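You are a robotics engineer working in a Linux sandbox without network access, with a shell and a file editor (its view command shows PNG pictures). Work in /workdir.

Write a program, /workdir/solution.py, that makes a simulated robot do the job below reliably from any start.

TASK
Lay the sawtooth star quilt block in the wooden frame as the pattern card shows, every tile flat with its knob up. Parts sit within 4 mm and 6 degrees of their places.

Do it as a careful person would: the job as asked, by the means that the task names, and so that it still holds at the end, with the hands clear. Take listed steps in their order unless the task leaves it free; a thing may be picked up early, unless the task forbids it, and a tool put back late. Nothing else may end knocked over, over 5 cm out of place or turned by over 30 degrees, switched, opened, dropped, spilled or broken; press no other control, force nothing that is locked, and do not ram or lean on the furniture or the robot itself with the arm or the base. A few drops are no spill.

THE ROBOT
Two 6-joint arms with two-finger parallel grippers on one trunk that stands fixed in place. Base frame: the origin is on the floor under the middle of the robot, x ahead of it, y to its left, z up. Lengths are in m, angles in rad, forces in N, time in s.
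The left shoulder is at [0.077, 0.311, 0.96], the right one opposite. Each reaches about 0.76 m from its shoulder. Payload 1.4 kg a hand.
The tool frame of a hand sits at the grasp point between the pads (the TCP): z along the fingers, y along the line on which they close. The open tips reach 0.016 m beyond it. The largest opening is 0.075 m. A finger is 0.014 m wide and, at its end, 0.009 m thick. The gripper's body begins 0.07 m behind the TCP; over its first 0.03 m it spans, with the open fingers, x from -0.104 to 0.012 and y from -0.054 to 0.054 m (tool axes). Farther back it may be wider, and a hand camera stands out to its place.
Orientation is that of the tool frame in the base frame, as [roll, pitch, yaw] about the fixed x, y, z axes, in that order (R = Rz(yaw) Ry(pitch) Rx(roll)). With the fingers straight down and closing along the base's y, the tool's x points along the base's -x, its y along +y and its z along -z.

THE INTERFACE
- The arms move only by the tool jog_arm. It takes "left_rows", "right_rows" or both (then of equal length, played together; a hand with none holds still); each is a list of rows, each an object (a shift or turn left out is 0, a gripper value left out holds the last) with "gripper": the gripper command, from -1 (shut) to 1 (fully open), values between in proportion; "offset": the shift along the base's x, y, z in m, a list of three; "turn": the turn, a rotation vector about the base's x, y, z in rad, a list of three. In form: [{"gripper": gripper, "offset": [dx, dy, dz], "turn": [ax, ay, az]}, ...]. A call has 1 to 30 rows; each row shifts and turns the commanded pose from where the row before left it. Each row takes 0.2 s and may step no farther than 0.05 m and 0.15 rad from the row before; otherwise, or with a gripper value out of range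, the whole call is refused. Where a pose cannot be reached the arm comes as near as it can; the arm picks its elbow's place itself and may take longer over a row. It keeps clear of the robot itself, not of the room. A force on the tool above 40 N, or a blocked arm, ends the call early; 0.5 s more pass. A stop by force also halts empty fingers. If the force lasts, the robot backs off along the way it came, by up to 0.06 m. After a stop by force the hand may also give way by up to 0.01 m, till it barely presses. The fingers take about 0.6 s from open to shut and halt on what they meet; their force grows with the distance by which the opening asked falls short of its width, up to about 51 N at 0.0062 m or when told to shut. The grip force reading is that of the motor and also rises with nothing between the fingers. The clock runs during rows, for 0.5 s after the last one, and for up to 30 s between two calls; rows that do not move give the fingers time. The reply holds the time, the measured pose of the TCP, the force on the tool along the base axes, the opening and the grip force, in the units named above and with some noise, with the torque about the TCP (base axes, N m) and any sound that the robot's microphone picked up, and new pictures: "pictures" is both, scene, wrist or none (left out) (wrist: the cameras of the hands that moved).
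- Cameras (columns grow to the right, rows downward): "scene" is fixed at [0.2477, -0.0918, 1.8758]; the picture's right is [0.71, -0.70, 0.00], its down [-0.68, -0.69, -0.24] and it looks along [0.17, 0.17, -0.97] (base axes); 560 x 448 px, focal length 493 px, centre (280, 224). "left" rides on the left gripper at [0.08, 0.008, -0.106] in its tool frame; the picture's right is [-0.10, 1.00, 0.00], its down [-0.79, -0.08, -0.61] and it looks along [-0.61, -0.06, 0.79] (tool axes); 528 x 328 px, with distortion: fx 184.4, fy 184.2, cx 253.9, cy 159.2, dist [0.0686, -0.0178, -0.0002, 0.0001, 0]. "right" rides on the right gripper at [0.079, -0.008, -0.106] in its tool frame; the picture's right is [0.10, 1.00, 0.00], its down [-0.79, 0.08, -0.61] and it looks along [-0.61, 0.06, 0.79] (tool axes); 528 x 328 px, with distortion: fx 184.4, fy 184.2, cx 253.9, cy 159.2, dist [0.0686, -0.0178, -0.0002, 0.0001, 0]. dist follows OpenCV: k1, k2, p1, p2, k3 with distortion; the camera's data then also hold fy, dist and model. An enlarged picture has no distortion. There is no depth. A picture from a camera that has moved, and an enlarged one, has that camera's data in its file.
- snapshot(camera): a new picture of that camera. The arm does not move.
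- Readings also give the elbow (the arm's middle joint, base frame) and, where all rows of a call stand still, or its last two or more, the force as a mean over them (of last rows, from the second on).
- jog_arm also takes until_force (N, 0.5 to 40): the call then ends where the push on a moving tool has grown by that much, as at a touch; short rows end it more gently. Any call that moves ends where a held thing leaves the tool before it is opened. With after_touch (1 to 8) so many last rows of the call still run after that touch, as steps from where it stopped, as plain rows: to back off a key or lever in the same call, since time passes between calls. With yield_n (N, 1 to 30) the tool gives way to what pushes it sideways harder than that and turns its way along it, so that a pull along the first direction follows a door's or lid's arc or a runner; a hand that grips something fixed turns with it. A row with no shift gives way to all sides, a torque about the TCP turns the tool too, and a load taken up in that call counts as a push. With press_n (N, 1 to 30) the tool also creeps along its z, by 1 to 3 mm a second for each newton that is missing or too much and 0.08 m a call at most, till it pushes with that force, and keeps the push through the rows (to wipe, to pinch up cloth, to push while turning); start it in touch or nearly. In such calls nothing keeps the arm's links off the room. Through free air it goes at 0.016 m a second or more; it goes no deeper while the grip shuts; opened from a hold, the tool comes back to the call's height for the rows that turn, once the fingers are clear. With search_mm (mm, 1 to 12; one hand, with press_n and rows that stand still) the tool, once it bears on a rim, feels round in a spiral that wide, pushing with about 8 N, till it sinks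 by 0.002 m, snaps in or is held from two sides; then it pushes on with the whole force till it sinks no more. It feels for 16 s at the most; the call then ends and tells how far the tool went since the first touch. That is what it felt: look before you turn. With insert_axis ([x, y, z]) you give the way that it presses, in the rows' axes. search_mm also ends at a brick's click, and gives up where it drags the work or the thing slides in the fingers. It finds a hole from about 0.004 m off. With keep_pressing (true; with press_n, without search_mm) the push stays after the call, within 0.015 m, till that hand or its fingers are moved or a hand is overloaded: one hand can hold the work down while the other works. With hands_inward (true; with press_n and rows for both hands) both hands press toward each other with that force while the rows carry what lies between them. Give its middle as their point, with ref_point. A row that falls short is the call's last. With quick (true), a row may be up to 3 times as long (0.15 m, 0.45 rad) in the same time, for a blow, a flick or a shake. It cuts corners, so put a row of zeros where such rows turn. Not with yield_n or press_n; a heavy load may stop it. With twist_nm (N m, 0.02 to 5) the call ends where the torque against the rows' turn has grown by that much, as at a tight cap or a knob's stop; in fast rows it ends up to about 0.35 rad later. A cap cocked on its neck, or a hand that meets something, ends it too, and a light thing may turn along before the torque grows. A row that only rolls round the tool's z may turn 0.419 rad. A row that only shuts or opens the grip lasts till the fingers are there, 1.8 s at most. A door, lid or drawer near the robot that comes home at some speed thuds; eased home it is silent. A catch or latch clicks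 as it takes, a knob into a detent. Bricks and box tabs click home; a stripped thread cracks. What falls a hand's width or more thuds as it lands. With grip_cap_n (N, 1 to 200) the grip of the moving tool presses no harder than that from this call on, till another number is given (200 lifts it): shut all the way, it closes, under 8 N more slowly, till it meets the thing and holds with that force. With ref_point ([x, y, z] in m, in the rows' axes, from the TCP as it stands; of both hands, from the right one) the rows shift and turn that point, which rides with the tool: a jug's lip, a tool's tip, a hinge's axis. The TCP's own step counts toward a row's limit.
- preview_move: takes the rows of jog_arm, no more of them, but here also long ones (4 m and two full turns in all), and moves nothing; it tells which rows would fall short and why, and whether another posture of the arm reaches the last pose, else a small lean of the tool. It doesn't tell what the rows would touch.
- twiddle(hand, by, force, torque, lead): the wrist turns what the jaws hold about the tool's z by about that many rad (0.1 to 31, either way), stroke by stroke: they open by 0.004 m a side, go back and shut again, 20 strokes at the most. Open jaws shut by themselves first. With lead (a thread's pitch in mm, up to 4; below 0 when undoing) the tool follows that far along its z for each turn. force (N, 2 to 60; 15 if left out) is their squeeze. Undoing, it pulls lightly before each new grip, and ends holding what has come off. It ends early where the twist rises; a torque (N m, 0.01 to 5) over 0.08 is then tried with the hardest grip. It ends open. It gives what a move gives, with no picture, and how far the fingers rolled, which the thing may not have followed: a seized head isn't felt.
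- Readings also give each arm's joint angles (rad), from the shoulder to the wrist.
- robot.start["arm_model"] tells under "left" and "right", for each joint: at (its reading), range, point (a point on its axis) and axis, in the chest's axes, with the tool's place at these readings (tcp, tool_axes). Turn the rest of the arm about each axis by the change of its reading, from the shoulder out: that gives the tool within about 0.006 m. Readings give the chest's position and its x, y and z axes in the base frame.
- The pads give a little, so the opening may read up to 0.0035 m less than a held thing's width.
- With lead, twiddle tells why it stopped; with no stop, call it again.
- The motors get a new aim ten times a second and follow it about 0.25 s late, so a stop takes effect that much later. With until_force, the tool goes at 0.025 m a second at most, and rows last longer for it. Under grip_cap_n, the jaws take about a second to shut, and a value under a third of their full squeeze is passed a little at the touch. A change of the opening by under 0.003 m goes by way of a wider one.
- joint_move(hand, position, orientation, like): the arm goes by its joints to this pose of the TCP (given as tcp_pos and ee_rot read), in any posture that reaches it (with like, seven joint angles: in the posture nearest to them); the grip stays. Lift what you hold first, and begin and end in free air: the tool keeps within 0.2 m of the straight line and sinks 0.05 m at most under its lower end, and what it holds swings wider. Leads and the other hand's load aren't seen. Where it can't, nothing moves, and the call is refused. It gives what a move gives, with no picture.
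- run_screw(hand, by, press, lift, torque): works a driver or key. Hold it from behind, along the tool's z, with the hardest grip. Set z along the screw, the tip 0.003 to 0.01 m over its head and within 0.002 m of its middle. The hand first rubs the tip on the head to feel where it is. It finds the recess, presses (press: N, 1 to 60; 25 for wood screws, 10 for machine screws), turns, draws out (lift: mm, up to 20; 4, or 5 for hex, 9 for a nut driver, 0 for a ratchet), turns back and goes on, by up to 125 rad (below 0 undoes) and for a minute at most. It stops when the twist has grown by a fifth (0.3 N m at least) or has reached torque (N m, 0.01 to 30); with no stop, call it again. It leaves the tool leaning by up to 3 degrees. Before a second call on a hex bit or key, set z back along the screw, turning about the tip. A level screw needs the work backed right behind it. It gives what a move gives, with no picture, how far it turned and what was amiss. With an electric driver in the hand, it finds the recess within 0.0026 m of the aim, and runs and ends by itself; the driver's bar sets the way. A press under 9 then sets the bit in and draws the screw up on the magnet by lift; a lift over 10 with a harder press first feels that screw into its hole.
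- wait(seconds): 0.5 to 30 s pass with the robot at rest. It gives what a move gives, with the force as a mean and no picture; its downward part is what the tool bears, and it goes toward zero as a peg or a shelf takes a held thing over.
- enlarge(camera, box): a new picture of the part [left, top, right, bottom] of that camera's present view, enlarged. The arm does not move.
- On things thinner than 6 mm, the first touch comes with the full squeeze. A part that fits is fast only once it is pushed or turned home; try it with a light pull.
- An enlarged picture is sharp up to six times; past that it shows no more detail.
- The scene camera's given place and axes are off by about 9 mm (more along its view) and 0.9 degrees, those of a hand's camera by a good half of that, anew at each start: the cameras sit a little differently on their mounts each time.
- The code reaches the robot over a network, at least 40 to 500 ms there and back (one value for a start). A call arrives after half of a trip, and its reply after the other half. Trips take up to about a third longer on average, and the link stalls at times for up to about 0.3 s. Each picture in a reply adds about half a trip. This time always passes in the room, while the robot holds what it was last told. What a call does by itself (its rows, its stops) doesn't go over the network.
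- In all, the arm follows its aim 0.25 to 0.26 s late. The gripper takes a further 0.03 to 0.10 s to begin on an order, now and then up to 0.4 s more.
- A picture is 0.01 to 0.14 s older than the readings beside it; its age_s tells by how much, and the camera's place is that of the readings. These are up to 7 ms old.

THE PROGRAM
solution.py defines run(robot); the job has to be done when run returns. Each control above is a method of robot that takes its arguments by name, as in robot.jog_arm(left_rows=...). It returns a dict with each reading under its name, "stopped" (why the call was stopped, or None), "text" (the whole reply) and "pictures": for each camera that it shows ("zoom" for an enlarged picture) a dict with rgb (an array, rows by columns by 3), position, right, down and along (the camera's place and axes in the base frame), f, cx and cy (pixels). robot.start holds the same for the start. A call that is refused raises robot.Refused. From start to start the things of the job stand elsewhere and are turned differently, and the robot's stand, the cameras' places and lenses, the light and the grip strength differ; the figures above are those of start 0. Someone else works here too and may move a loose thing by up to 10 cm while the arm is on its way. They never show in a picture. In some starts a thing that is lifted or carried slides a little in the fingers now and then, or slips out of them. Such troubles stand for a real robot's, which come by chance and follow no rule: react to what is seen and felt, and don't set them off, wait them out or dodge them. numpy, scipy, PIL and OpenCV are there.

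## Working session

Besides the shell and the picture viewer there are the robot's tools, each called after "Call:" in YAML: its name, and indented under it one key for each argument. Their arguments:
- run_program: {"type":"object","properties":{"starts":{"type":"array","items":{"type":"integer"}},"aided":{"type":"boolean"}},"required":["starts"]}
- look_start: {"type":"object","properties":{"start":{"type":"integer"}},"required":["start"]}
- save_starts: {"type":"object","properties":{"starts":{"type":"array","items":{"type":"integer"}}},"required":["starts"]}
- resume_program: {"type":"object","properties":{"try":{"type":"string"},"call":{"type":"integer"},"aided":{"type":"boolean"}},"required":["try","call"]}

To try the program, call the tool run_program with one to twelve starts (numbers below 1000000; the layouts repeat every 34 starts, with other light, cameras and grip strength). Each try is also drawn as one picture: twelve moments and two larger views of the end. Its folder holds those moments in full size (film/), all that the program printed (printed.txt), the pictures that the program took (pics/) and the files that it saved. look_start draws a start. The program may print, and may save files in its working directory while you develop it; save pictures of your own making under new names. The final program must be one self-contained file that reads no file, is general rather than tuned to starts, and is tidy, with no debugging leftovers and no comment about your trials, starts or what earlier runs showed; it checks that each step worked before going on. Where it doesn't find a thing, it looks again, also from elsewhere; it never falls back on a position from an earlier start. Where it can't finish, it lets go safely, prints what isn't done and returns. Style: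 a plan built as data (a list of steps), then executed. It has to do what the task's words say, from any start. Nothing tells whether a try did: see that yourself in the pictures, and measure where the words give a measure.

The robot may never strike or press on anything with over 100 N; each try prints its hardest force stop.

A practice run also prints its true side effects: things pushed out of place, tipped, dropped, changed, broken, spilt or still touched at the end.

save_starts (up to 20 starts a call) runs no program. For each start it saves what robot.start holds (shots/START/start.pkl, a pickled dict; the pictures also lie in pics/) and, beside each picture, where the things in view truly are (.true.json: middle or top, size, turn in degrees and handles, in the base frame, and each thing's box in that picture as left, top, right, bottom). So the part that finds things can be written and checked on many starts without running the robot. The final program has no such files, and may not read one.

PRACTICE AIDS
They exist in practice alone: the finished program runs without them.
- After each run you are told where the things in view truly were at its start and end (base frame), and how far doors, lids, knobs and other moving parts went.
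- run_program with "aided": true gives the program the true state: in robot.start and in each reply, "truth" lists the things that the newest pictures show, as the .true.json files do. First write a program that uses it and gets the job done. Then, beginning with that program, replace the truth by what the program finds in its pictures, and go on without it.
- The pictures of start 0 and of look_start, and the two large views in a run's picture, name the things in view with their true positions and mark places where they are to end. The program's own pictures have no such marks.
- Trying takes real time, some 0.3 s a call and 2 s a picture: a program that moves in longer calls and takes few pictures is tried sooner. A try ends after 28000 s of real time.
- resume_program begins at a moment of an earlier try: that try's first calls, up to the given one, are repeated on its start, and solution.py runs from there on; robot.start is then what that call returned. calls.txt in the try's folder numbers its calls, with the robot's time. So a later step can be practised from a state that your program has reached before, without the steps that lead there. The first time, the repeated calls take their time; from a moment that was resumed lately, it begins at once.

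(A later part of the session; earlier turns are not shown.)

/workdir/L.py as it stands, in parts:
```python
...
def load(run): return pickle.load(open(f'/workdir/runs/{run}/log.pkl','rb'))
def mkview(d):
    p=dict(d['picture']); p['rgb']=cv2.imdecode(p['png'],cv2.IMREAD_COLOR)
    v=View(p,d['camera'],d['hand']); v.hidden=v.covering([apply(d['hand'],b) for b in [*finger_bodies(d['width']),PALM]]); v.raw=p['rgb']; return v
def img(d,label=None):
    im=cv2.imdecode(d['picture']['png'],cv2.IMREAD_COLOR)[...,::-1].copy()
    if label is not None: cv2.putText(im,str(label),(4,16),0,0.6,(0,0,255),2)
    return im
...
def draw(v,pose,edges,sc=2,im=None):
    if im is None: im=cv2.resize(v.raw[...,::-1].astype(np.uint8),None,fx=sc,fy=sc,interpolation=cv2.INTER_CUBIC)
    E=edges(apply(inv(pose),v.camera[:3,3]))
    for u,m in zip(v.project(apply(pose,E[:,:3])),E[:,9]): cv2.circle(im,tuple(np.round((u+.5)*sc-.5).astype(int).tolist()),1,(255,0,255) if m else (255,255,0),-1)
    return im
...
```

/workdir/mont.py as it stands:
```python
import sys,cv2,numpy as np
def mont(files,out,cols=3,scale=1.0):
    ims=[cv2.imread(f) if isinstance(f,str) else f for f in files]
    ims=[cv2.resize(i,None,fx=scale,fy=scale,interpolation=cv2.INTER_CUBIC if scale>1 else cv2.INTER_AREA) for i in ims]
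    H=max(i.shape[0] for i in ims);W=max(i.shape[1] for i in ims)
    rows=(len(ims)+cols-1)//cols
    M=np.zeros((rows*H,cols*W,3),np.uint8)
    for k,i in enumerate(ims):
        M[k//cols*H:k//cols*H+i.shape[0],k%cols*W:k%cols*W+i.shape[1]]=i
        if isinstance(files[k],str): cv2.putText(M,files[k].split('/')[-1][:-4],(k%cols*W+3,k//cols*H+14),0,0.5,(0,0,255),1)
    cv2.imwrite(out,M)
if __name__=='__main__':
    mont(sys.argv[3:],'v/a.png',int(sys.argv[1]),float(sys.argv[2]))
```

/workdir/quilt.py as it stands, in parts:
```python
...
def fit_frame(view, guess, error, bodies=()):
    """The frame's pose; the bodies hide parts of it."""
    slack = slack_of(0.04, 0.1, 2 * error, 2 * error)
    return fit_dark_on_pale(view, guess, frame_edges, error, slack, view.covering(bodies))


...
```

```bash
cd /workdir; cat runs/011_start5/exp.txt | sed 's/\[//g; s/\]//g' | cut -c1-230
```

```text
go aim-q     7    20   -22   -22    -6   -17 q2 1.601 
BOTH centre    -2     7    -0     0    -0    -3 half     9    29    13    26    19    15 q2 1.6 
go aim-q     5    28   -32    35    17   -16 q2 1.011 
BOTH centre     4    -9    12    -7    -3     1 half     9    32    10    20    21    13 q2 1.0 
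pulse 3 0.06 aim-q     6    34    -3    -6    17    13 q2 1.003 
pulse 3 -0.06 aim-q     6    26    -4     7    16    12 q2 1.004 
pulse 1 0.05 aim-q     6   -33     2     5    15    12 q2 0.998 
pulse 1 -0.05 aim-q     5     4    -2     8    14    12 q2 1.002 
pulse 2 0.05 aim-q     6     1   -27     5    15    12 q2 1.027 
pulse 2 -0.05 aim-q     5     4     2     9    13    12 q2 0.998 
BOTH centre    -0    -2     6    -4    -0    -3 half     5    26    16    23    20    12 q2 1.0 
go aim-q   -11   -40    22   -28    22    15 q2 1.591 
BOTH centre     0     4     3     1    -0     1 half     8    27    19    22    22    13 q2 1.6 
go aim-q     9    27   -11    20    18   -15 q2 0.790 
BOTH centre     1     4    10    -1     1    -1 half     9    21     3    21    18    14 q2 0.8 
pulse 3 0.06 aim-q     8    18    -7    -5    16    14 q2 0.807 
pulse 3 -0.06 aim-q     7    18    -1     8    15    14 q2 0.801 
pulse 1 0.05 aim-q     6   -33    39    -6    15    12 q2 0.761 
pulse 1 -0.05 aim-q     4   -11    23    -9    14    12 q2 0.777 
pulse 2 0.05 aim-q     4    -7    17    -2    15     8 q2 0.783 
pulse 2 -0.05 aim-q     3    -9    27    -7    15     8 q2 0.773 
BOTH centre     0     8    -0    -6    -0    -0 half     7    25    -0    28    18    13 q2 0.8 
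go aim-q    -8   -26     6   -21    21    16 q2 1.607 
BOTH centre    -1     5     1     3    -2    -3 half     9    29    14    26    17    14 q2 1.6 
go aim-q     5    28   -15    26    21   -12 q2 0.694 
BOTH centre     0     4     8     3     0     2 half     8    12    13    12    21    17 q2 0.7 
pulse 3 0.06 aim-q     6     9     2   -22    17    12 q2 0.698 
pulse 3 -0.06 aim-q     7     8    11    -2    15    13 q2 0.689 
pulse 1 0.05 aim-q     5   -27     8     1    16    10 q2 0.692 
pulse 1 -0.05 aim-q     4     4     6    -5    15     8 q2 0.694 
pulse 2 0.05 aim-q     3     6   -20    -2    14     9 q2 0.720 
pulse 2 -0.05 aim-q     3     3     0    -6    15     8 q2 0.700 
BOTH centre    -1    11    -0    -7     0    -1 half     7    24    10    18    19    15 q2 0.7 
go aim-q    -6   -33    13   -22    16    20 q2 1.600 
BOTH centre    -1     5     2     0     1    -2 half     8    30    16    22    18    15 q2 1.6 
go aim-q     7    19     1    17    18   -11 q2 0.578 
BOTH centre    -2    23     1    15     1     0 half     8     9     0    17    18    15 q2 0.6 
pulse 3 0.06 aim-q     9    -9    34   -13    16    11 q2 0.566 
pulse 3 -0.06 aim-q     8   -10    35   -14    15    10 q2 0.565 
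pulse 1 0.05 aim-q     5   -39    28    -5    15     7 q2 0.572 
pulse 1 -0.05 aim-q     4   -18    24   -17    16     8 q2 0.576 
pulse 2 0.05 aim-q     5   -22   -17   -17    15     8 q2 0.617 
pulse 2 -0.05 aim-q     4   -18    -3    -5    17     6 q2 0.603 
BOTH centre     2    -2    15    -5    -1     2 half     9    23    16    23    18    16 q2 0.6 
go aim-q    -7   -38    21   -27    17    17 q2 1.592 
BOTH centre     0     5     4    -0    -1    -1 half     8    31    12    25    19    13 q2 1.6 
go aim-q     5    33   -29    27    16   -17 q2 0.508 
BOTH centre     1     6   -12     2     1     1 half     9    13   -20     5    18    14 q2 0.5 
pulse 3 0.06 aim-q     7     7   -17    -5    17    11 q2 0.517 
pulse 3 -0.06 aim-q     7    14   -10    21    15    10 q2 0.510 
pulse 1 0.05 aim-q     6   -21    35    -9    17     9 q2 0.465 
pulse 1 -0.05 aim-q     6   -13    73   -20    15    10 q2 0.427 
pulse 2 0.05 aim-q     6   -38    52   -48    15    11 q2 0.448 
pulse 2 -0.05 aim-q     6   -42   -10   -32    16     8 q2 0.510 
BOTH centre    -1    41   -58    39    -1    -0 half     8    -8    22    -6    19    15 q2 0.5 
go aim-q   -11   -29     5   -21    19    13 q2 1.608 
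BOTH centre     0     6     2    -0     1    -2 half     6    28    19    22    20    12 q2 1.6 
go aim-q     7    33   -18    21    17   -15 q2 0.797 
BOTH centre    44    20    47    25    32    27 half     3     5   -18    10     1    -0 q2 0.8 
go aim-q  -899  -716   747  -165   -78   268 q2 0.866 right hand out of reach, approached as far as the arm can: row 1 (row 1: the arm would meet the robot's body; short by 0.021 m and 0.07 rad)
BOTH centre   893   692  -740   151    59  -250 half    -1    -8     7    -8     2    -2 q2 1.6 
```

```bash
cd /workdir; cat > seg.py <<'EOF'
import sys,re
run,t0,t1=sys.argv[1],float(sys.argv[2]),float(sys.argv[3]); skip=sys.argv[4] if len(sys.argv)>4 else '^$'
for l in open(f'/workdir/runs/{run}/dbg.txt'):
    w=l.split()
    try: t=float(w[0])
    except: continue
    if t0<=t<=t1 and not re.search(skip,w[2]):
        l=re.sub(r' sd .*','',l); l=re.sub(r'-?\d+\.\d+',lambda m:f'{float(m.group()):.2f}' if abs(float(m.group()))<2 else f'{float(m.group()):.1f}',l)
        print(re.sub(r'\s+',' ',l).replace('[ ','[').replace(' ]',']').strip())
EOF
grep -h "destination True\|TROUBLE\|laid" runs/009_start{0,3,7,9}/dbg.txt | sed 's/  */ /g; s/destination True \[[^]]*\]/D/' | cut -d' ' -f2,4- | cut -c1-70 | awk '{printf "%s | ", $0} END {print ""}'; python3 seg.py 009_start7 470 600
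```

```text
111.5 D [-0.36 1.16 0.85 1.16 -0. -0.34] | 146.7 laid [-0.21 0.27 0.13] | 166.8 D [ 1.01 0.72 1.85 -0.18 -0.17 0.22] | 206.9 laid [-5.71 1.37 0.72] | 217.6 D [0.78 0.93 1.28 0.96 0.02 0.05] | 277.8 TROUBLE the frame is not where it was | 280.0 D [0.78 0.92 1.29 0.95 0.01 0.04] | 343.6 TROUBLE the green tile does not go in | 345.0 D [0.78 0.92 1.29 0.96 0.01 0.05] | 394.7 laid [-7.65 -0.4 0.12] | 413.0 D [-0.64 0.87 1.43 0.33 0.04 -0.04] | 485.4 TROUBLE the green tile does not go in | 486.9 D [-0.64 0.88 1.39 0.36 0.04 -0.03] | 524.7 laid [-5.64 0.49 -0.62] | 540.3 D [-0.69 0.89 1.46 0.74 0.36 1.7 ] | 602.4 laid [17.7 0.51 -0.12] | 650.5 D [-0.63 0.65 1.8 0.7 0. 1.5 ] | 684.2 TROUBLE the red tile does not lie right | 698.7 D [-0.52 0.78 1.56 0.8 -0.01 0.07] | 727.0 laid [ 2.26 1.16 -0.75] | 746.9 D [ 0.87 1.03 1.09 1.04 -0.01 -0.44] | 766.9 TROUBLE the red tile does not lie right | 779.3 D [0.82 1.05 1.03 1.09 0.01 0.05] | 804.3 TROUBLE the red tile does not lie right | 819.5 D [0.82 1.06 1.02 1.1 0. 0.06] | 846.5 laid [ 2.21 -0.83 1.26] | 860.8 D [ 0.65 1.01 1.1 0.82 -0.01 0.11] | 898.5 laid [-7.88 0.12 0.59] | 916.3 D [-0.5 1.13 0.88 1.13 0.01 -1.51] | 955.4 laid [ 9.55 -1.09 -0.67] | 979.3 TROUBLE the fingers missed the knob of a yellow tile | v258 a yellow tile is not where it was | v261 [-0.5 0.92 1.3 0.91 -0.02 0.83] | v277 the yellow tile does not go in | v278 [-0.51 0.95 1.23 0.96 -0. 0.82] | v294 the yellow tile does not go in | v295 [-0.51 0.87 1.38 0.82 -0.01 0.84] | v311 the yellow tile does not go in | v312 [-0.51 0.86 1.39 0.82 -0. 0.83] | v328 the yellow tile does not go in | 118.8 D [-0.49 1.15 0.83 1.08 0.01 0.06] | 150.1 laid [-1.59 0.44 0.83] | 157.2 TROUBLE a green tile is not where it was | 171.4 D [-0.65 0.75 1.62 0.77 0.01 -0.13] | 192.3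 laid [11.84 -0.62 -0.46] | 209.0 D [0.66 0.79 1.55 0.82 0.01 0.34] | 245.9 laid [-3.96 0.43 -0.64] | 259.2 D [ 0.6 0.83 1.46 0.51 -0.36 0.76] | 280.0 laid [ 5.18 0.53 -0.32] | 299.9 D [-0.52 0.86 1.4 0.56 -0.3 0.75] | 329.6 TROUBLE the red tile does not lie right | 342.3 D [-0.57 1.14 0.85 1.04 -0.03 0.26] | 398.2 TROUBLE the red tile does not lie right | 417.4 TROUBLE the fingers missed the knob of a red tile | 431.6 D [-0.57 1. 1.12 0.81 -0.02 0.22] | 469.9 laid [-8.12 -1.14 0.23] | 489.9 D [ 0.83 0.74 1.69 0.16 0.12 -0.23] | 563.7 TROUBLE the red tile does not go in | 565.4 D [ 0.86 0.75 1.65 0.18 -0.03 0.04] | 594.9 laid [-34.86 1.06 0.15] | 614.3 D [-0.74 0.88 1.37 0.86 0.04 -1.26] | 643.3 TROUBLE the red tile does not lie right | 656.5 D [-0.83 0.9 1.3 0.82 0.02 -0.07] | 682.9 TROUBLE the red tile does not lie right | 700.5 D [-0.82 0.94 1.24 0.88 0.01 -0.05] | 739.0 laid [35.22 -1.26 1.95] | 757.3 D [ 0.51 1.08 0.98 1.1 -0.02 1.06] | 789.4 laid [-4.62 -0.23 0.94] | 800.6 D [ 0.61 1.26 0.61 1.17 0.01 -0.24] | 815.9 TROUBLE the tile has shifted in the fingers | 818.1 D [ 0.62 1.3 0.54 1.21 -0. -0.23] | 823.0 TROUBLE the tile has shifted in the fingers | 825.3 D [ 0.61 1.39 0.34 1.33 0.01 -0.25] | 828.1 TROUBLE the tile has shifted in the fingers | 830.5 D [ 0.62 1.34 0.45 1.27 0.01 -0.24] | 833.4 TROUBLE the tile has shifted in the fingers | 835.7 D [ 0.62 1.37 0.4 1.3 0.01 -0.24] | 838.6 TROUBLE the tile has shifted in the fingers | 865.0 D [ 0.6 1.08 0.96 0.91 -0.02 0.08] | 885.4 laid [-6.53 0.47 0.66] | 906.0 D [-0.45 0.91 1.31 0.87 0.01 -1.23] | 966.5 TROUBLE the yellow tile does not go in | 968.0 D [-0.44 0.9 1.35 0.83 0. -1.22] | v240 the yellow tile does not go in | v241 [-0.41 0.93 1.3 0.87 -0.08 -1.21] | v249 the yellow tile does not lie right | v252 [-0.54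 1.11 0.92 1.11 0.02 -0.04] | v262 the yellow tile does not lie right | v265 [-0.54 1.14 0.86 1.15 0.01 -0.01] | v271 the yellow tile does not lie right | v274 [-0.54 1.11 0.91 1.11 0.01 -0.01] | v280 the yellow tile does not lie right | 127.5 D [ 0.66 0.87 1.42 0.27 0.07 -0.16] | 218.9 TROUBLE the green tile does not go in | 246.4 TROUBLE the fingers missed the knob of a green tile | 261.1 D [ 0.67 1.11 0.91 0.78 0.04 -0.17] | 300.8 laid [-0.22 0.61 0.68] | 321.7 D [-0.69 0.88 1.39 0.93 -0.08 -0.05] | 353.9 laid [ 6.54 -0.29 0.82] | 370.7 D [-0.89 1.13 0.88 1.03 0.01 -0.45] | 405.2 laid [ 8.04 0.53 -0.58] | 425.4 D [0.4 1.11 0.93 1.05 0.01 0.35] | 442.2 laid [-0.49 0.38 -0.82] | 461.0 D [-0.56 0.86 1.48 0.35 -0.18 0.1 ] | 537.0 TROUBLE the red tile does not lie right | 570.5 D [ 0.64 1.13 0.86 0.94 0.08 -0.46] | 598.7 TROUBLE the red tile does not lie right | 620.8 D [ 0.64 0.97 1.16 0.66 -0.05 0.05] | 655.0 TROUBLE the red tile does not lie right | 666.3 D [ 0.64 0.95 1.21 0.62 -0.03 0.04] | 696.5 TROUBLE the red tile does not lie right | 707.6 D [ 0.64 0.96 1.2 0.63 -0.02 -0.01] | 753.6 laid [4.71 0.74 0.8 ] | 772.4 D [-0.65 1.02 1.11 1.08 -0.03 -0.26] | 854.2 laid [-8.6 0.18 -0.51] | 877.0 TROUBLE the fingers missed the knob of a red tile | 896.2 D [0.55 0.58 1.91 0.57 0.03 1.49] | 940.4 TROUBLE the red tile does not lie right | 962.8 D [0.65 0.7 1.69 0.65 0.03 0.08] | v206 the red tile does not go in | v207 [0.65 0.69 1.7 0.65 0.03 0.08] | v224 [ 0.24 0.38 -1.36] | v227 [ 0.5 1. 1.14 0.97 0. -0.07] | v243 the red tile does not go in | v244 [0.47 0.99 1.16 0.95 0.02 0.15] | v251 the red tile does not lie right | v254 the fingers missed the knob of a red tile | v257 [0.46 0.9 1.3 0.82 0.03 0.19] | v262 the red tile does not lie right | v266 [ 0.49 0.89 1.33 0.79 0.02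 -0.09] | v271 the red tile does not lie right | v274 [ 0.5 0.91 1.3 0.83 0.01 -0.07] | v282 the red tile does not lie right | 122.1 D [-0.44 1.14 0.86 0.89 0.06 -0.2 ] | 163.4 laid [-11.56 0.58 -0.06] | 187.6 D [ 0.82 1.13 0.87 0.96 -0.03 0.34] | 282.6 TROUBLE the green tile does not go in | 284.3 D [ 0.81 1.1 0.92 0.93 -0. 0.31] | 357.8 laid [ 3.06 -0.96 0.76] | 373.5 D [0.57 0.94 1.26 0.97 0.04 0.36] | 414.0 laid [ 3.27 0.39 -0.79] | 439.5 D [-0.6 1.17 0.86 0.58 -0.22 0.34] | 458.4 laid [ 0.06 -1.07 -1.06] | 472.7 D [-0.52 1.11 0.91 0.83 0.19 -0.52] | 528.8 laid [-15.93 0.63 0.68] | 552.5 D [ 0.89 1.22 0.7 1.22 -0.1 -1.65] | 629.1 TROUBLE the red tile does not go in | 631.0 D [ 0.9 1.19 0.78 1.16 -0.12 -1.64] | 715.9 TROUBLE the red tile does not go in | 718.0 D [ 0.92 1.19 0.8 1.15 -0.18 -1.62] | 803.7 TROUBLE the red tile does not go in | 805.4 D [ 0.93 1.16 0.86 1.09 -0.19 -1.6 ] | 918.0 TROUBLE the red tile does not go in | 919.9 D [ 0.92 1.3 0.58 1.27 -0.18 -1.42] | v190 the red tile does not go in | v191 [ 0.92 1.27 0.64 1.23 -0.17 -1.41] | v207 the red tile does not go in | 
476.8 v97 frame 0.74 281 [-4.0 2.1 0.21 0.70 0.31 0.56]
476.8 v97 held 0.77 109 [-1.74 2.3 -0.58 -0.28 -0.07 0.76] 0.01
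476.8 v97 insert h 3.5 4.0 off [6.2 -5.0 10.4 -1.12 0.85 0.] room 0.35
484.2 v98 frame 0.73 285 [-2.3 1.44 -1.44 0.25 0.23 0.41]
484.2 v98 held 0.73 109 [-4.5 4.7 -3.3 -0.16 0.03 0.22] 0.01
484.2 v98 insert h 2.7 3.1 off [-0.66 -13.5 -2.3 0.09 -0.22 0.] room 1.41
486.6 v99 frame 0.71 279 [-4.3 0.87 -4.0 -0.99 -1.19 0.78]
486.6 v99 held 0.67 65 [5.6 -51.1 17.4 2.7 0.02 -4.3] 0.01
486.6 v99 insert h -5.9 -4.9 off [23.1 13.5 14.8 5.2 -5.0 4.4] room -4.1
494.1 v100 frame 0.72 285 [-1.81 2.1 -1.71 0.92 0.50 0.04]
494.1 v100 held 0.65 64 [28.2 43.3 17.5 -0.25 0.40 0.26] 0.01
494.1 v100 insert h 1.45 3.0 off [21.3 -15.6 26.2 2.2 -1.92 0.] room -1.48
501.9 v101 frame 0.72 279 [-2.5 1.49 -2.2 0.07 -0.39 0.21]
501.9 v101 held 0.77 109 [-24.0 -0.12 -29.8 -2.2 -0.48 3.8] 0.01
501.9 v101 insert h 1.02 2.3 off [27.1 0.12 -40.9 -4.3 2.4 0.] room -2.1
510.7 v102 frame 0.74 285 [-2.1 1.21 -2.7 -0.55 -0.72 0.22]
510.7 v102 held 0.72 64 [-25.4 -0.21 -15.2 -1.05 0.35 1.54] 0.01
510.7 v102 insert h 1.34 1.95 off [-0.85 10.1 -27.1 -3.1 0.81 0.] room -1.15
518.2 v103 frame 0.76 311 [0.33 -6.5 5.1 1.29 -0.73 -0.51]
518.2 v103 held 0.71 64 [-5.6 -6.0 4.4 -0.51 -0.03 0.50] 0.01
518.2 v103 insert h 3.3 3.7 off [2.6 0.92 14.9 0.72 0.79 0.] room 0.35
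520.7 v104 frame 0.73 281 [-1.44 2.4 -4.3 -0.78 0.47 0.33]
520.7 v104 held 0.72 110 [22.2 12.3 9. 1.20 -0.45 -1.61] 0.01
520.7 v104 insert h 3.7 3.8 off [-4.0 -8.1 11.7 0.83 -0.45 0.] room 0.34
528.6 v105 frame 0.73 282 [-0.89 0.50 -0.86 -0.13 0.51 0.31]
528.6 v105 held 0.75 109 [5.7 -6.0 2.1 0.11 0.27 -0.34] 0.01
528.6 v105 insert h 4.3 4.8 off [5.2 -4.5 9.7 -0.21 -0.24 0.] room 1.26
531.0 v106 frame 0.70 276 [-1.70 0.38 0.38 0.23 0.11 0.23]
531.0 v106 held 0.65 65 [-26.9 8.2 -6.6 0.26 0.24 -0.38] 0.01
531.0 v106 insert h -4.2 -3.4 off [-17.7 0.22 -10.3 0.65 -1.35 2.6] room 0.40
533.6 v106 release [19.9 3.4 7.8 -0.88 0.75 1.65]
537.0 v107 frame 0.80 316 [-1.53 -0.99 0.61 0.29 -1.21 0.86]
537.0 v107 judge red 0.61 94 [-44.2 -32.0 -30.7 -3.4 3.1 3.6]
537.0 v107 TROUBLE the red tile does not lie right
537.0 v107 choose red [58.6 32.5] [0.35 0.35] [481.4 -19.4 758.0]
548.4 v108 tile red 0.72 94 [2.4 50.0 39.5 -0.74 -5.4 0.31]
548.4 v108 grasp right 0.23 12.0 [0.64 1.09 0.92 0.91 0.08 -0.46]
550.8 v109 tile red 0.71 81 [19.7 -6.0 -7.2 1.27 -0.60 -2.6]
550.8 v109 pick error 5.7 [-2.1 -0.62 -8.4]
558.2 v110 tile red 0.71 119 [20.0 -32.9 -1.15 2.7 4.4 -2.9]
558.2 v110 pick error 3.6 [4.8 0.95 -3.2]
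567.2 v110 pick left [0.89 -0.59 -0.79]
570.5 v111 held 0.65 118 [-8.2 4.7 0.29 1.86 -0.08 -2.0] 0.01
570.5 v111 grip [-22.7 -41.2 6.0 -1.45 0.73 -0.64]
570.5 v111 destination True [484.5 -22.1 753.6] [0.64 1.13 0.86 0.94 0.08 -0.46]
572.9 v112 frame 0.95 205 [-2.5 3.0 0.82 -1.07 0.02 -1.39]
572.9 v112 held 0.78 116 [-16.7 24.4 -1.03 -0.43 0.03 0.94] 0.01
572.9 v112 neighbour 0.00 0 [0. 0. -0. -0. 0. -0.]
572.9 v112 entry [0.33 -0.53] 1.53
572.9 v112 insert h 28.9 29.9 off [46.5 -64.9 -3.9 6.9 4.3 0.] room -5.4
575.4 v113 frame 0.98 215 [-2.8 -2.5 -2.2 0.20 -0.90 1.59]
575.4 v113 held 0.71 113 [35.5 -17.5 -0.28 0.32 -0.09 -1.41] 0.01
575.4 v113 insert h 1.91 3.3 off [14.4 27.3 7.5 1.46 1.22 0.] room -0.17
583.0 v114 frame 0.98 214 [-3.0 0.47 2.7 -0.88 0.36 0.08]
583.0 v114 held 0.73 114 [-19.4 43.1 -4.1 -0.19 0.02 1.71] 0.01
583.0 v114 insert h 1.48 3.3 off [42.2 -9.5 -7.5 0.02 0.23 0.] room 1.41
586.6 v115 frame 0.95 211 [-1.38 -0.10 0.64 -1. 0.60 0.06]
586.6 v115 held 0.67 114 [14.1 -19.9 -1.67 -0.51 -0.05 -0.08] 0.01
586.6 v115 insert h -0.89 0.57 off [34.5 8.9 -6.2 0.33 0.55 0.] room 1.12
590.2 v116 frame 0.97 204 [-0.73 1.70 2.5 -0.89 0.36 0.34]
590.2 v116 held 0.71 115 [6.2 -39.0 4.9 -0.82 -0.13 0.83] 0.01
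590.2 v116 insert h -7.3 -6.0 off [8.3 30.9 1.47 -0.01 0.52 5.8] room 1.49
595.4 v116 release [1.93 -28.2 0.34 0.37 1.82 2.8]
598.7 v117 frame 0.95 220 [-0.99 -0.19 1.08 0.53 0.88 1.59]
598.7 v117 judge red 0.83 92 [47.7 -7.2 -2.9 -1.51 -0.51 2.8]
598.7 v117 TROUBLE the red tile does not lie right
598.7 v117 choose red [58.6 32.5] [0.49 0.15] [481.4 -21.1 758.0]
```

```bash
cd /workdir; python3 L.py 009_start7 3 1 98 99 100 101 107 110 114 116 117
```

```text
(no output)
```

View /workdir/v/a.png

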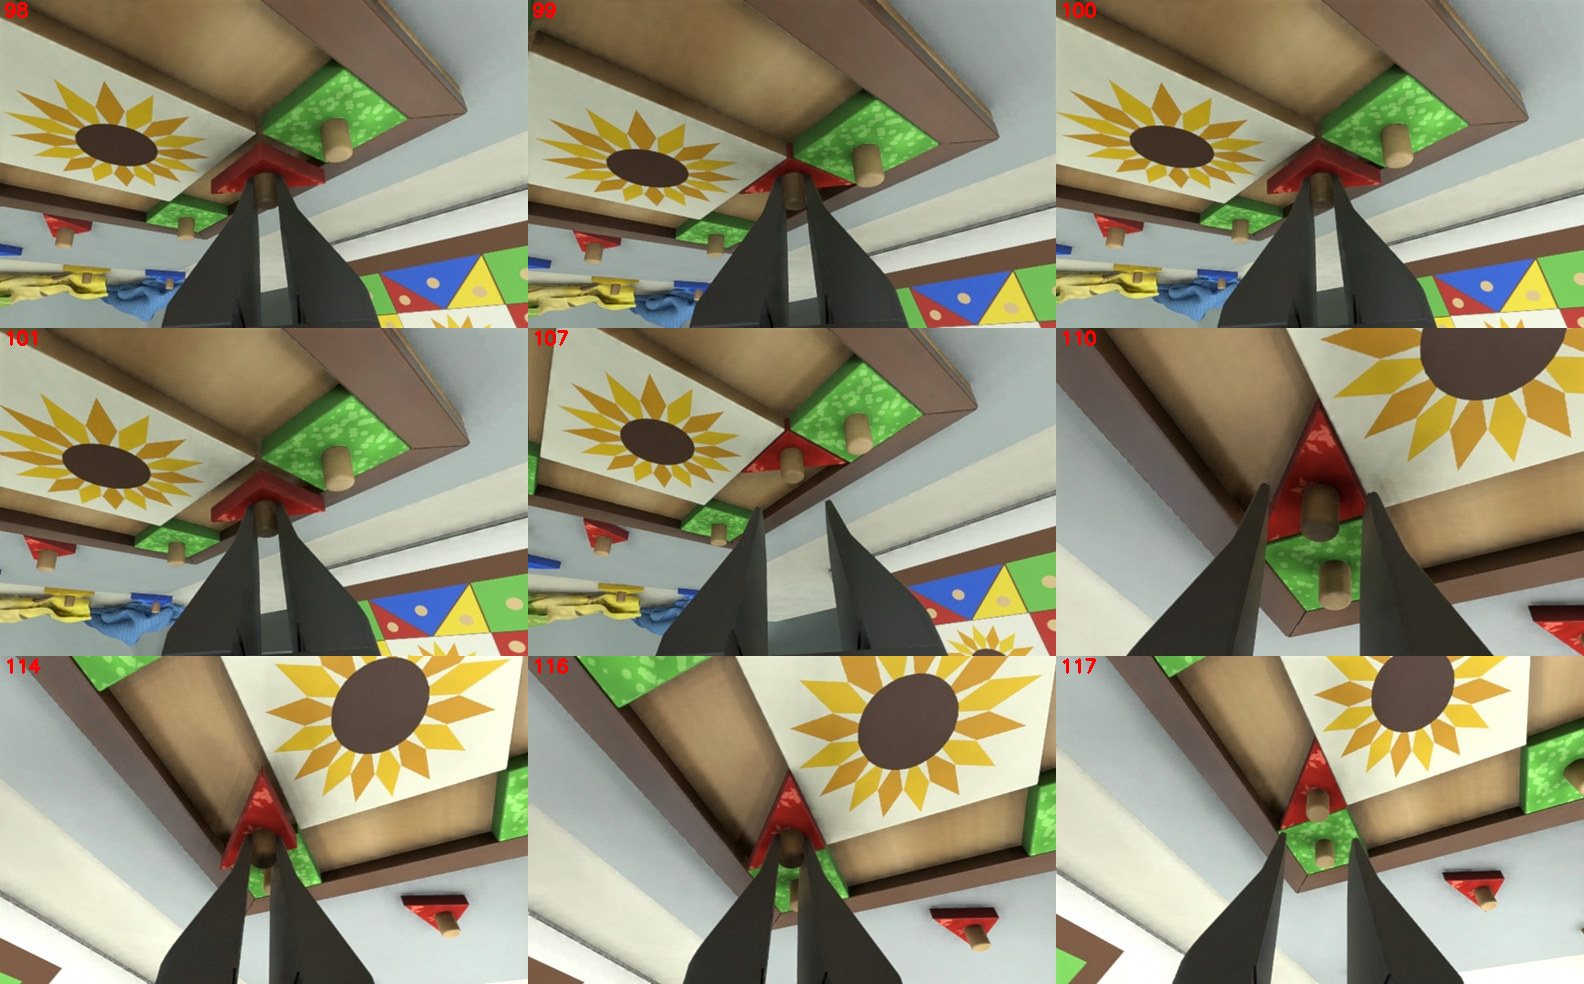

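```bash
cd /workdir; python3 seg.py 009_start7 127 220 'frame|neigh' | cut -c1-110; python3 seg.py 009_start0 217 344 'held|neigh'| cut -c1-110
```

```text
127.5 v32 held 0.69 124 [11.8 -4.1 -4.7 -1.24 -0.06 -0.95] 0.01
127.5 v32 grip [-0.86 10.7 -2.9 -0.09 0.52 -0.03]
127.5 v32 destination True [488.9 13.1 753.9] [0.66 0.87 1.42 0.27 0.07 -0.16]
131.7 v33 held 0.74 123 [5.3 -10.6 -6.4 -0.34 0.24 0.61] 0.01
131.7 v33 entry [-0.51 -0.] 1.16
131.7 v33 insert h 21.3 21.9 off [34.9 -41.8 -0.68 11.3 6.1 0.] room -4.9
134.3 v34 held 0.76 123 [-4.1 8.2 -2.0 0.26 0.01 -0.49] 0.01
134.3 v34 insert h 7.8 8.5 off [17.9 -21.6 -9.0 5.3 1.24 0.] room -0.27
141.7 v35 held 0.77 120 [-14.7 -13.1 -7.7 0.54 -0.10 -1.93] 0.01
141.7 v35 insert h 2.4 3.1 off [0.76 5.2 -9.2 0.36 1.36 0.] room 0.49
144.4 v36 held 0.77 75 [24.9 11.7 16.0 0.94 -0.26 -1.57] 0.01
144.4 v36 insert h 2.9 4.0 off [18.5 5.2 16.4 1.78 2.6 0.] room -1.08
152.2 v37 held 0.69 121 [-4.4 -3.5 -4.8 0.22 -0.13 -0.08] 0.01
152.2 v37 insert h 2.8 3.8 off [11.3 8.5 -2.9 1.52 2.5 0.] room -0.81
159.7 v38 held 0.75 120 [16.4 6.3 -2.8 -0.40 -0.52 0.71] 0.01
159.7 v38 insert h 2.4 3.3 off [14.0 6.7 7.7 0.62 1.82 0.] room -0.14
167.7 v39 held 0.82 77 [8.7 13.1 16.6 -0.53 0.50 1.47] 0.01
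167.7 v39 insert h 1.79 2.9 off [21.6 2.1 26.1 -0.69 0.14 0.] room 0.41
175.2 v40 held 0.78 77 [2.8 -1.99 1.07 -0.06 -0.01 -0.04] 0.01
175.2 v40 insert h 1.83 3.0 off [20.3 5.2 0.41 -0.51 0.08 0.] room 1.15
177.9 v41 held 0.75 77 [1.48 -1.68 1.28 -0.14 -0.05 0.11] 0.01
177.9 v41 insert h 1.67 2.9 off [19.3 6.9 1.72 -0.72 -0.15 0.] room 0.91
180.5 v42 held 0.76 77 [-0.84 2.1 -0.66 0.14 0.10 -0.17] 0.01
180.5 v42 insert h 1.81 3.0 off [20.9 4.7 1.79 -0.53 0.06 0.] room 1.10
183.2 v43 held 0.78 77 [0.22 -0.02 -0. -0.07 -0.21 0.05] 0.01
183.2 v43 insert h 1.74 2.9 off [21.2 4.9 -0.02 -0.70 -0.19 0.] room 0.97
185.9 v44 held 0.76 77 [-1.67 0.93 -0.38 0.07 0.10 0.27] 0.01
185.9 v44 insert h 1.66 2.8 off [19.9 4.3 -0.43 -0.96 -0.55 0.] room 0.60
188.5 v45 held 0.75 77 [-2.6 -2.2 -0.21 -0.32 0.12 0.33] 0.01
188.5 v45 insert h 1.49 2.5 off [16.8 4.9 -1.94 -1.44 -1.26 0.] room -0.14
196.0 v46 held 0.76 75 [23.7 -1.87 -0.81 1.40 -0.79 -2.4] 0.01
196.0 v46 insert h 2.9 4.6 off [28.0 9.1 10.4 2.3 0.89 0.] room 0.48
203.8 v47 held 0.79 123 [-43.6 -7.8 -16.0 -1.43 0.74 2.8] 0.01
203.8 v47 insert h 1.51 2.2 off [-5.3 2.5 -31.7 -1.91 -3.4 0.] room -2.9
211.2 v48 held 0.79 75 [24.9 -0.20 8.3 1.81 -0.53 -4.0] 0.01
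211.2 v48 insert h 3.4 4.4 off [19.7 1.39 33.0 2.3 3.8 0.] room -2.00
218.9 v48 TROUBLE the green tile does not go in
217.6 v54 grip [15.9 -1.99 -14.4 -0.26 -0.03 -0.87]
217.6 v54 destination True [352.2 -4.0 758.6] [0.78 0.93 1.28 0.96 0.02 0.05]
220.2 v55 frame 0.79 282 [9.2 -9.7 0.78 0.57 -1.80 -1.02]
220.2 v55 entry [0.51 -0.] 1.16
220.2 v55 insert h 25.7 27.4 off [67.5 -70.5 -4.0 9.3 5.3 0.] room -7.8
222.3 v56 frame 0.72 248 [-8.3 8.0 3.5 1.89 -2.8 1.46]
222.3 v56 insert h -1.00 2.5 off [-40.9 33.4 0.77 2.3 -2.4 0.] room -0.64
228.7 v57 frame 0.68 247 [-14.5 15.5 1.48 -1.27 -0.47 0.68]
228.7 v57 insert h -3.4 1.10 off [-37.5 64.9 -1.35 -2.1 0.85 0.15] room 0.32
230.7 v58 frame 0.77 258 [18.1 -15.2 -4.8 0.09 -0.36 -1.70]
230.7 v58 insert h 12.6 16.0 off [74.9 -57.6 -5.7 4. 5.5 0.] room -4.4
232.7 v59 frame 0.52 259 [4.8 0.19 4.1 -0.15 0. 1.29]
232.7 v60 frame 0.62 262 [-8.7 6.7 -9.0 -0.75 -0.64 1.82]
232.7 v60 insert h -1.03 2.2 off [-38.2 29.0 -2.9 -1.57 -1.85 0.] room -0.73
239.6 v61 frame 0.59 259 [-23.6 20.3 7.7 -2.4 0.11 1.43]
239.6 v62 frame 0.64 253 [-13.1 8.3 1.09 -1.33 0.66 0.85]
239.6 v62 insert h 0.21 3.7 off [-33.9 35.7 -0.05 -0.19 0.83 0.] room 0.33
246.5 v63 frame 0.61 260 [-23.8 20.6 5.5 -1.70 -0.49 1.36]
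246.5 v63 insert h -3.0 2.2 off [-61.3 53.1 -3.2 -0.94 -1.75 0.] room -0.16
248.5 v64 frame 0.68 259 [0.82 -14.5 3.3 -2.1 0.16 -0.64]
248.5 v64 insert h 13.3 16.6 off [63.0 -69.6 7.5 3.4 4.2 0.] room -3.2
250.5 v65 frame 0.62 259 [6.9 -17.2 1.66 0.23 1.65 0.88]
250.5 v65 insert h 6.7 7.0 off [8.7 -13.9 2.2 1.34 2.0 0.] room -0.93
256.8 v66 frame 0.63 253 [-5.3 5.5 3.9 0.22 -0.64 0.56]
256.8 v66 insert h -1.55 0.90 off [-28.6 24.7 10.4 -0.20 -2.3 0.] room 0.24
263.1 v67 frame 0.60 258 [-22.4 21.5 -0.13 0.05 -1.31 1.03]
263.1 v67 insert h -3.3 1.16 off [-47.7 52.8 -0.18 -1.28 -1.57 0.05] room -0.37
265.0 v68 frame 0.60 223 [19.3 -24.5 -7.7 -0.37 -0.52 -1.09]
265.0 v68 insert h 15.0 19.6 off [88.2 -83.4 -3.5 3.8 6.5 0.] room -5.2
267.2 v69 frame 0.54 247 [-10.7 13.8 1.73 -0.26 1.40 1.69]
267.2 v70 frame 0.84 241 [-16.3 23.7 2.7 1.11 1.43 1.41]
267.2 v70 insert h -3.8 0.62 off [-50.7 50.5 4.3 2.1 -0.94 0.61] room -0.46
269.9 v71 frame 0.63 262 [10.7 -19.5 -4.0 -0.72 -1.84 -0.96]
269.9 v71 insert h 13.8 16.8 off [61.3 -64.2 -2.5 3.1 3.9 0.] room -2.7
271.9 v72 frame 0.58 248 [-15.7 11.3 3.1 0.22 0.76 1.94]
271.9 v73 frame 0.82 241 [-21.1 20.6 3.9 1.75 1.22 1.66]
271.9 v73 insert h -3.1 1.24 off [-47.7 50.9 3.7 1.80 -0.47 0.] room -0.16
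274.5 v74 frame 0.59 226 [21.6 -26.1 -5.5 -1.39 -0.85 -1.28]
274.5 v75 frame 0.60 265 [-0.48 -6.9 -11.3 -1.54 -1.69 -0.65]
277.8 v76 frame 0.88 396 [10.6 -6.1 -0.47 1.97 1.56 -2.0]
277.8 v76 TROUBLE the frame is not where it was
280.0 v77 destination True [353.6 -5.2 760.4] [0.78 0.92 1.29 0.95 0.01 0.04]
282.6 v78 frame 0.70 277 [11.0 -19.3 -4.8 -1.89 -0.67 -0.75]
282.6 v78 entry [0.51 -0.] 1.16
282.6 v78 insert h 25.5 27.0 off [70.2 -61.6 -5.3 7.3 6.2 0.] room -5.8
284.6 v79 frame 0.72 245 [1.94 8.6 2.9 2.4 -0.63 0.76]
284.6 v79 insert h 0.24 2.9 off [-26.7 24.7 -1.36 4.4 -1.90 0.] room -2.8
291.0 v80 frame 0.71 260 [5.2 1.33 8.1 -0.59 1.26 -0.11]
291.0 v80 insert h 1.26 4.5 off [-7.6 52.4 0.19 -0.68 1.39 0.] room -0.24
297.6 v81 frame 0.70 257 [4.8 1.52 1.76 0.15 0.17 -0.21]
297.6 v81 insert h 1.15 4.4 off [-15.1 46.1 -1.05 0.42 -0.26 0.] room 1.12
302.5 v82 frame 0.73 259 [1.34 4.2 1.03 -0.11 0.06 -0.07]
302.5 v82 insert h 0.52 4.0 off [-16.8 51.5 -2.8 -0.10 0.01 0.] room 1.10
304.5 v83 frame 0.73 258 [2.4 2.7 -0.08 -0.05 0.01 -0.12]
304.5 v83 insert h 0.71 4.2 off [-16.9 50.8 -2.7 0.06 0.13 0.] room 0.99
309.5 v84 frame 0.71 259 [-0.25 4.5 -0.31 0.11 -0.14 0.08]
309.5 v84 insert h 0.20 3.9 off [-19.2 53.2 2.4 0.12 -0.07 0.] room 1.16
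313.1 v85 frame 0.78 256 [1.33 3.0 0. -0.06 0.03 0.01]
313.1 v85 insert h 0.58 4.0 off [-16.1 50.7 -3.2 0.23 0.25 0.] room 0.85
313.1 v86 frame 0.75 256 [2.5 1.88 0.04 0.03 0.04 -0.05]
313.1 v86 insert h 0.88 4.2 off [-14.2 48.8 -3.6 0.38 0.37 0.] room 0.72
319.9 v87 frame 0.71 259 [1.77 2.0 0.47 -0.02 -0.09 -0.09]
319.9 v87 insert h 0.54 4.2 off [-16.7 55.2 0.02 -0.40 -0.13 0.] room 1.04
323.3 v88 frame 0.72 258 [-1.76 5.7 -1.27 -0.19 0.02 0.22]
323.3 v88 insert h -0.17 3.7 off [-19.4 59.1 -3.6 -0.51 -0.14 0.] room 0.96
325.4 v89 frame 0.67 225 [22.0 -27.6 -9.7 -1.78 -1.05 -1.50]
325.4 v89 insert h 12.3 15.8 off [59.6 -72.8 -15.8 3.3 3.7 0.] room -2.8
327.5 v90 frame 0.58 250 [-13.1 6.3 0.46 -0.66 0.35 1.83]
327.5 v91 frame 0.83 241 [-23.3 20.8 1.51 0.49 0.16 1.69]
327.5 v91 insert h -4.6 0.07 off [-55.7 50.9 0.65 1.65 -1.28 1.28] room 0.04
330.6 v92 frame 0.60 226 [19.4 -34.4 -5.2 -0.76 -1.16 -1.30]
330.6 v93 frame 0.71 262 [1.17 -5.5 -2.9 1.44 -1.64 -1.58]
330.6 v93 insert h 14.3 15.9 off [53.1 -41.5 -2.7 5.1 4.5 0.] room -3.5
333.3 v94 frame 0.61 257 [-15.3 18.4 2.9 -0.71 -0.58 2.0]
333.3 v94 insert h -0.54 1.99 off [-24.1 27.4 0.11 -0.92 -1.74 0.] room -0.26
339.5 v95 frame 0.59 259 [-15.6 14.4 5.4 -2. 0.79 1.13]
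339.5 v96 frame 0.65 251 [5.2 -18.1 -10.3 -2.0 2.0 0.21]
339.5 v96 insert h 7.1 7.4 off [14.6 -7.1 -16.7 -1.63 4.2 0.] room -3.4
343.6 v96 TROUBLE the green tile does not go in
```

```bash
cd /workdir; cat > t12.py <<'EOF'
from L import *
import sys
ims=[]
for a in sys.argv[1:]:
    run,i=a.split(':'); d=load(run)['views'][int(i)]; v=mkview(d)
    f=fit_frame(v,d['frame'],0.007)
    im=draw(v,f.pose,frame_edges,1.5)
    cv2.putText(im,f'{a} {f.support:.2f}',(4,16),0,0.6,(0,0,255),2); ims.append(im)
mont(ims,'v/a.png',2,1)
EOF
python3 t12.py 009_start0:57 009_start0:61 009_start7:36 009_start7:98
```

```text
(no output)
```

View /workdir/v/a.png

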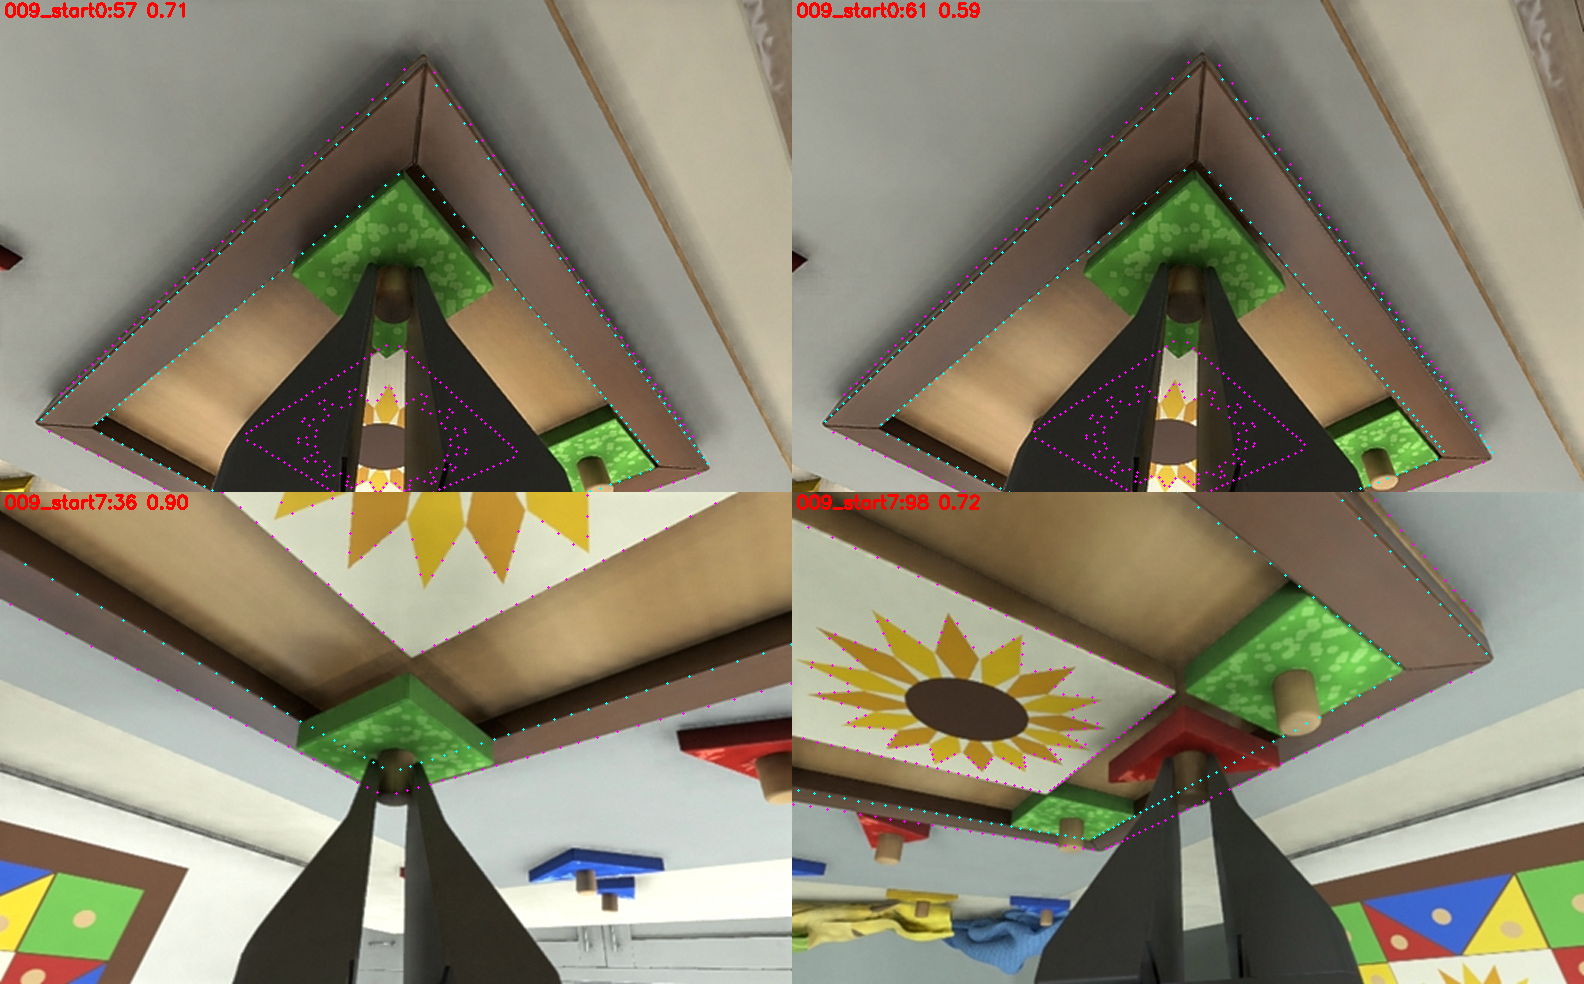

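```bash
cd /workdir; grep -h " judge " runs/009_start*/dbg.txt | sed 's/[][]//g' | awk '{print $4,$5,$6,$12}' | sort | awk '{a[$1]=a[$1]" "sprintf("%.1f(%.2f)",$4,$2)} END {for(k in a) print k,a[k]}'; cat > t13.py <<'EOF'
from L import *
def crop(run,i,box,sc):
    im=img(load(run)['views'][i]); x,y,w,h=box
    return cv2.resize(im[y:y+h,x:x+w],None,fx=sc,fy=sc,interpolation=cv2.INTER_CUBIC)
mont([crop('009_start0',57,(180,20,200,130),4),crop('009_start7',98,(320,20,200,130),4),crop('009_start7',107,(180,60,200,130),4),crop('009_start7',117,(170,70,200,130),4)],'v/a.png',2,1)
EOF
python3 t13.py; cat t5.py | head -60
```

```text
red  1.1(0.58) 3.6(0.61) 4.2(0.61) 4.9(0.64) 1.0(0.66) 4.1(0.67) 0.6(0.68) 3.6(0.70) 4.6(0.71) 3.0(0.72) 0.4(0.72) 3.7(0.72) 2.2(0.72) 1.9(0.72) 2.6(0.75) 2.6(0.75) 2.9(0.76) 4.3(0.77) 4.0(0.78) 4.3(0.79) 1.2(0.79) 2.4(0.79) -0.6(0.80) -1.1(0.82) 1.4(0.82) -0.1(0.82) 2.8(0.83) 0.9(0.85)
yellow  7.2(0.63) 5.9(0.68) 3.0(0.72) 2.2(0.78) 2.0(0.79) 0.5(0.83)
green  -0.2(0.77) -0.8(0.79) 0.6(0.80) -0.7(0.81) -2.0(0.83) -0.5(0.84) 0.3(0.85) -0.8(0.85) -2.1(0.86) 1.1(0.86) -2.6(0.86) -0.3(0.87) 1.5(0.87) 1.1(0.87) -0.3(0.88) 0.3(0.89)
from t2 import *
import quilt as Q
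Ds={s:pickle.load(open(f'runs/007_start{s}/data.pkl','rb')) for s in (0,3,15,21,26,32)}
T=[(s,i,c,f) for s,i,c,f in pickle.load(open('tfits.pkl','rb')) if (s,i) not in((21,17),(32,18),(15,15),(26,35))]
V=[view(Ds[s]['data'][i]) for s,i,c,f in T]
def setg(g):
    Q.TILE_THICK,Q.KNOB_TOP,Q.KNOB_RADIUS,Q.KNOB_BEVEL=g[:4]/1000
    a,ia,h,ih,hh=g[4:9]/1000
    Q.OUTLINES['small']=np.array([[0,0],[a,0],[0,a]])-ia; Q.OUTLINES['large']=np.array([[-h,0],[h,0],[0,hh]])-[0,ih]
g=np.array([8,24,5.8,.5,44,12.9,44,18.2,44.])
P=[f.pose for s,i,c,f in T]
setg(g)
for it in range(6):
    H=np.diag(1/np.array([1,1,1,.001,1,1,1,1,1.])**2); b=np.zeros(9); sup=[]
    for k,((s,i,c,f),v) in enumerate(zip(T,V)):
        setg(g); f=fit_tile(v,c,P[k],0.003 if it==0 else 0.001); P[k]=f.pose; sup.append(f.support)
        kind=KIND_OF[c]; eye=apply(inv(f.pose),v.camera[:3,3]); E=tile_edges(kind,eye)
        pts,n,tg,found=find_edges(v,f.pose,E,2.5 if it<3 else 1.5,None,v.hidden)
        idx=[np.argmin(norm(E[:,:3]-p,axis=1)) for p in pts]
        def res(gg,step):
            setg(gg); E2=tile_edges(kind,eye)
            if len(E2)!=len(E): raise ValueError
            return ((v.project(apply(nudged(f.pose,step),E2[idx,:3]))-tg)*n).sum(1)
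        try:
            r=res(g,np.zeros(6)); J=np.array([(res(g+1e-4*e,np.zeros(6))-r)/1e-4 for e in np.eye(9)]+[(res(g,1e-6*e)-r)/1e-6 for e in np.eye(6)]).T
        except ValueError: continue
        w=found/((.6 if it<3 else .3)**2+r**2); A=J.T*w@J; a=J.T@(w*r); S=A[:9,9:]@inv(A[9:,9:]); H+=A[:9,:9]-S@A[9:,:9]; b+=a[:9]-S@a[9:]
    g=g-np.linalg.solve(H,b); print(g.round(3),np.median(sup))
print(np.sqrt(np.diag(inv(H))))
setg(g); ims=[]
for k in range(0,len(T),5):
    v=V[k]; im=draw(v,P[k],lambda e:tile_edges(KIND_OF[T[k][2]],e),3); u=v.project(P[k][:3,3])*3
    ims.append(cv2.getRectSubPix(im,(400,400),(float(u[0]),float(u[1]+60))))
mont(ims,'v/a.png',4)
```

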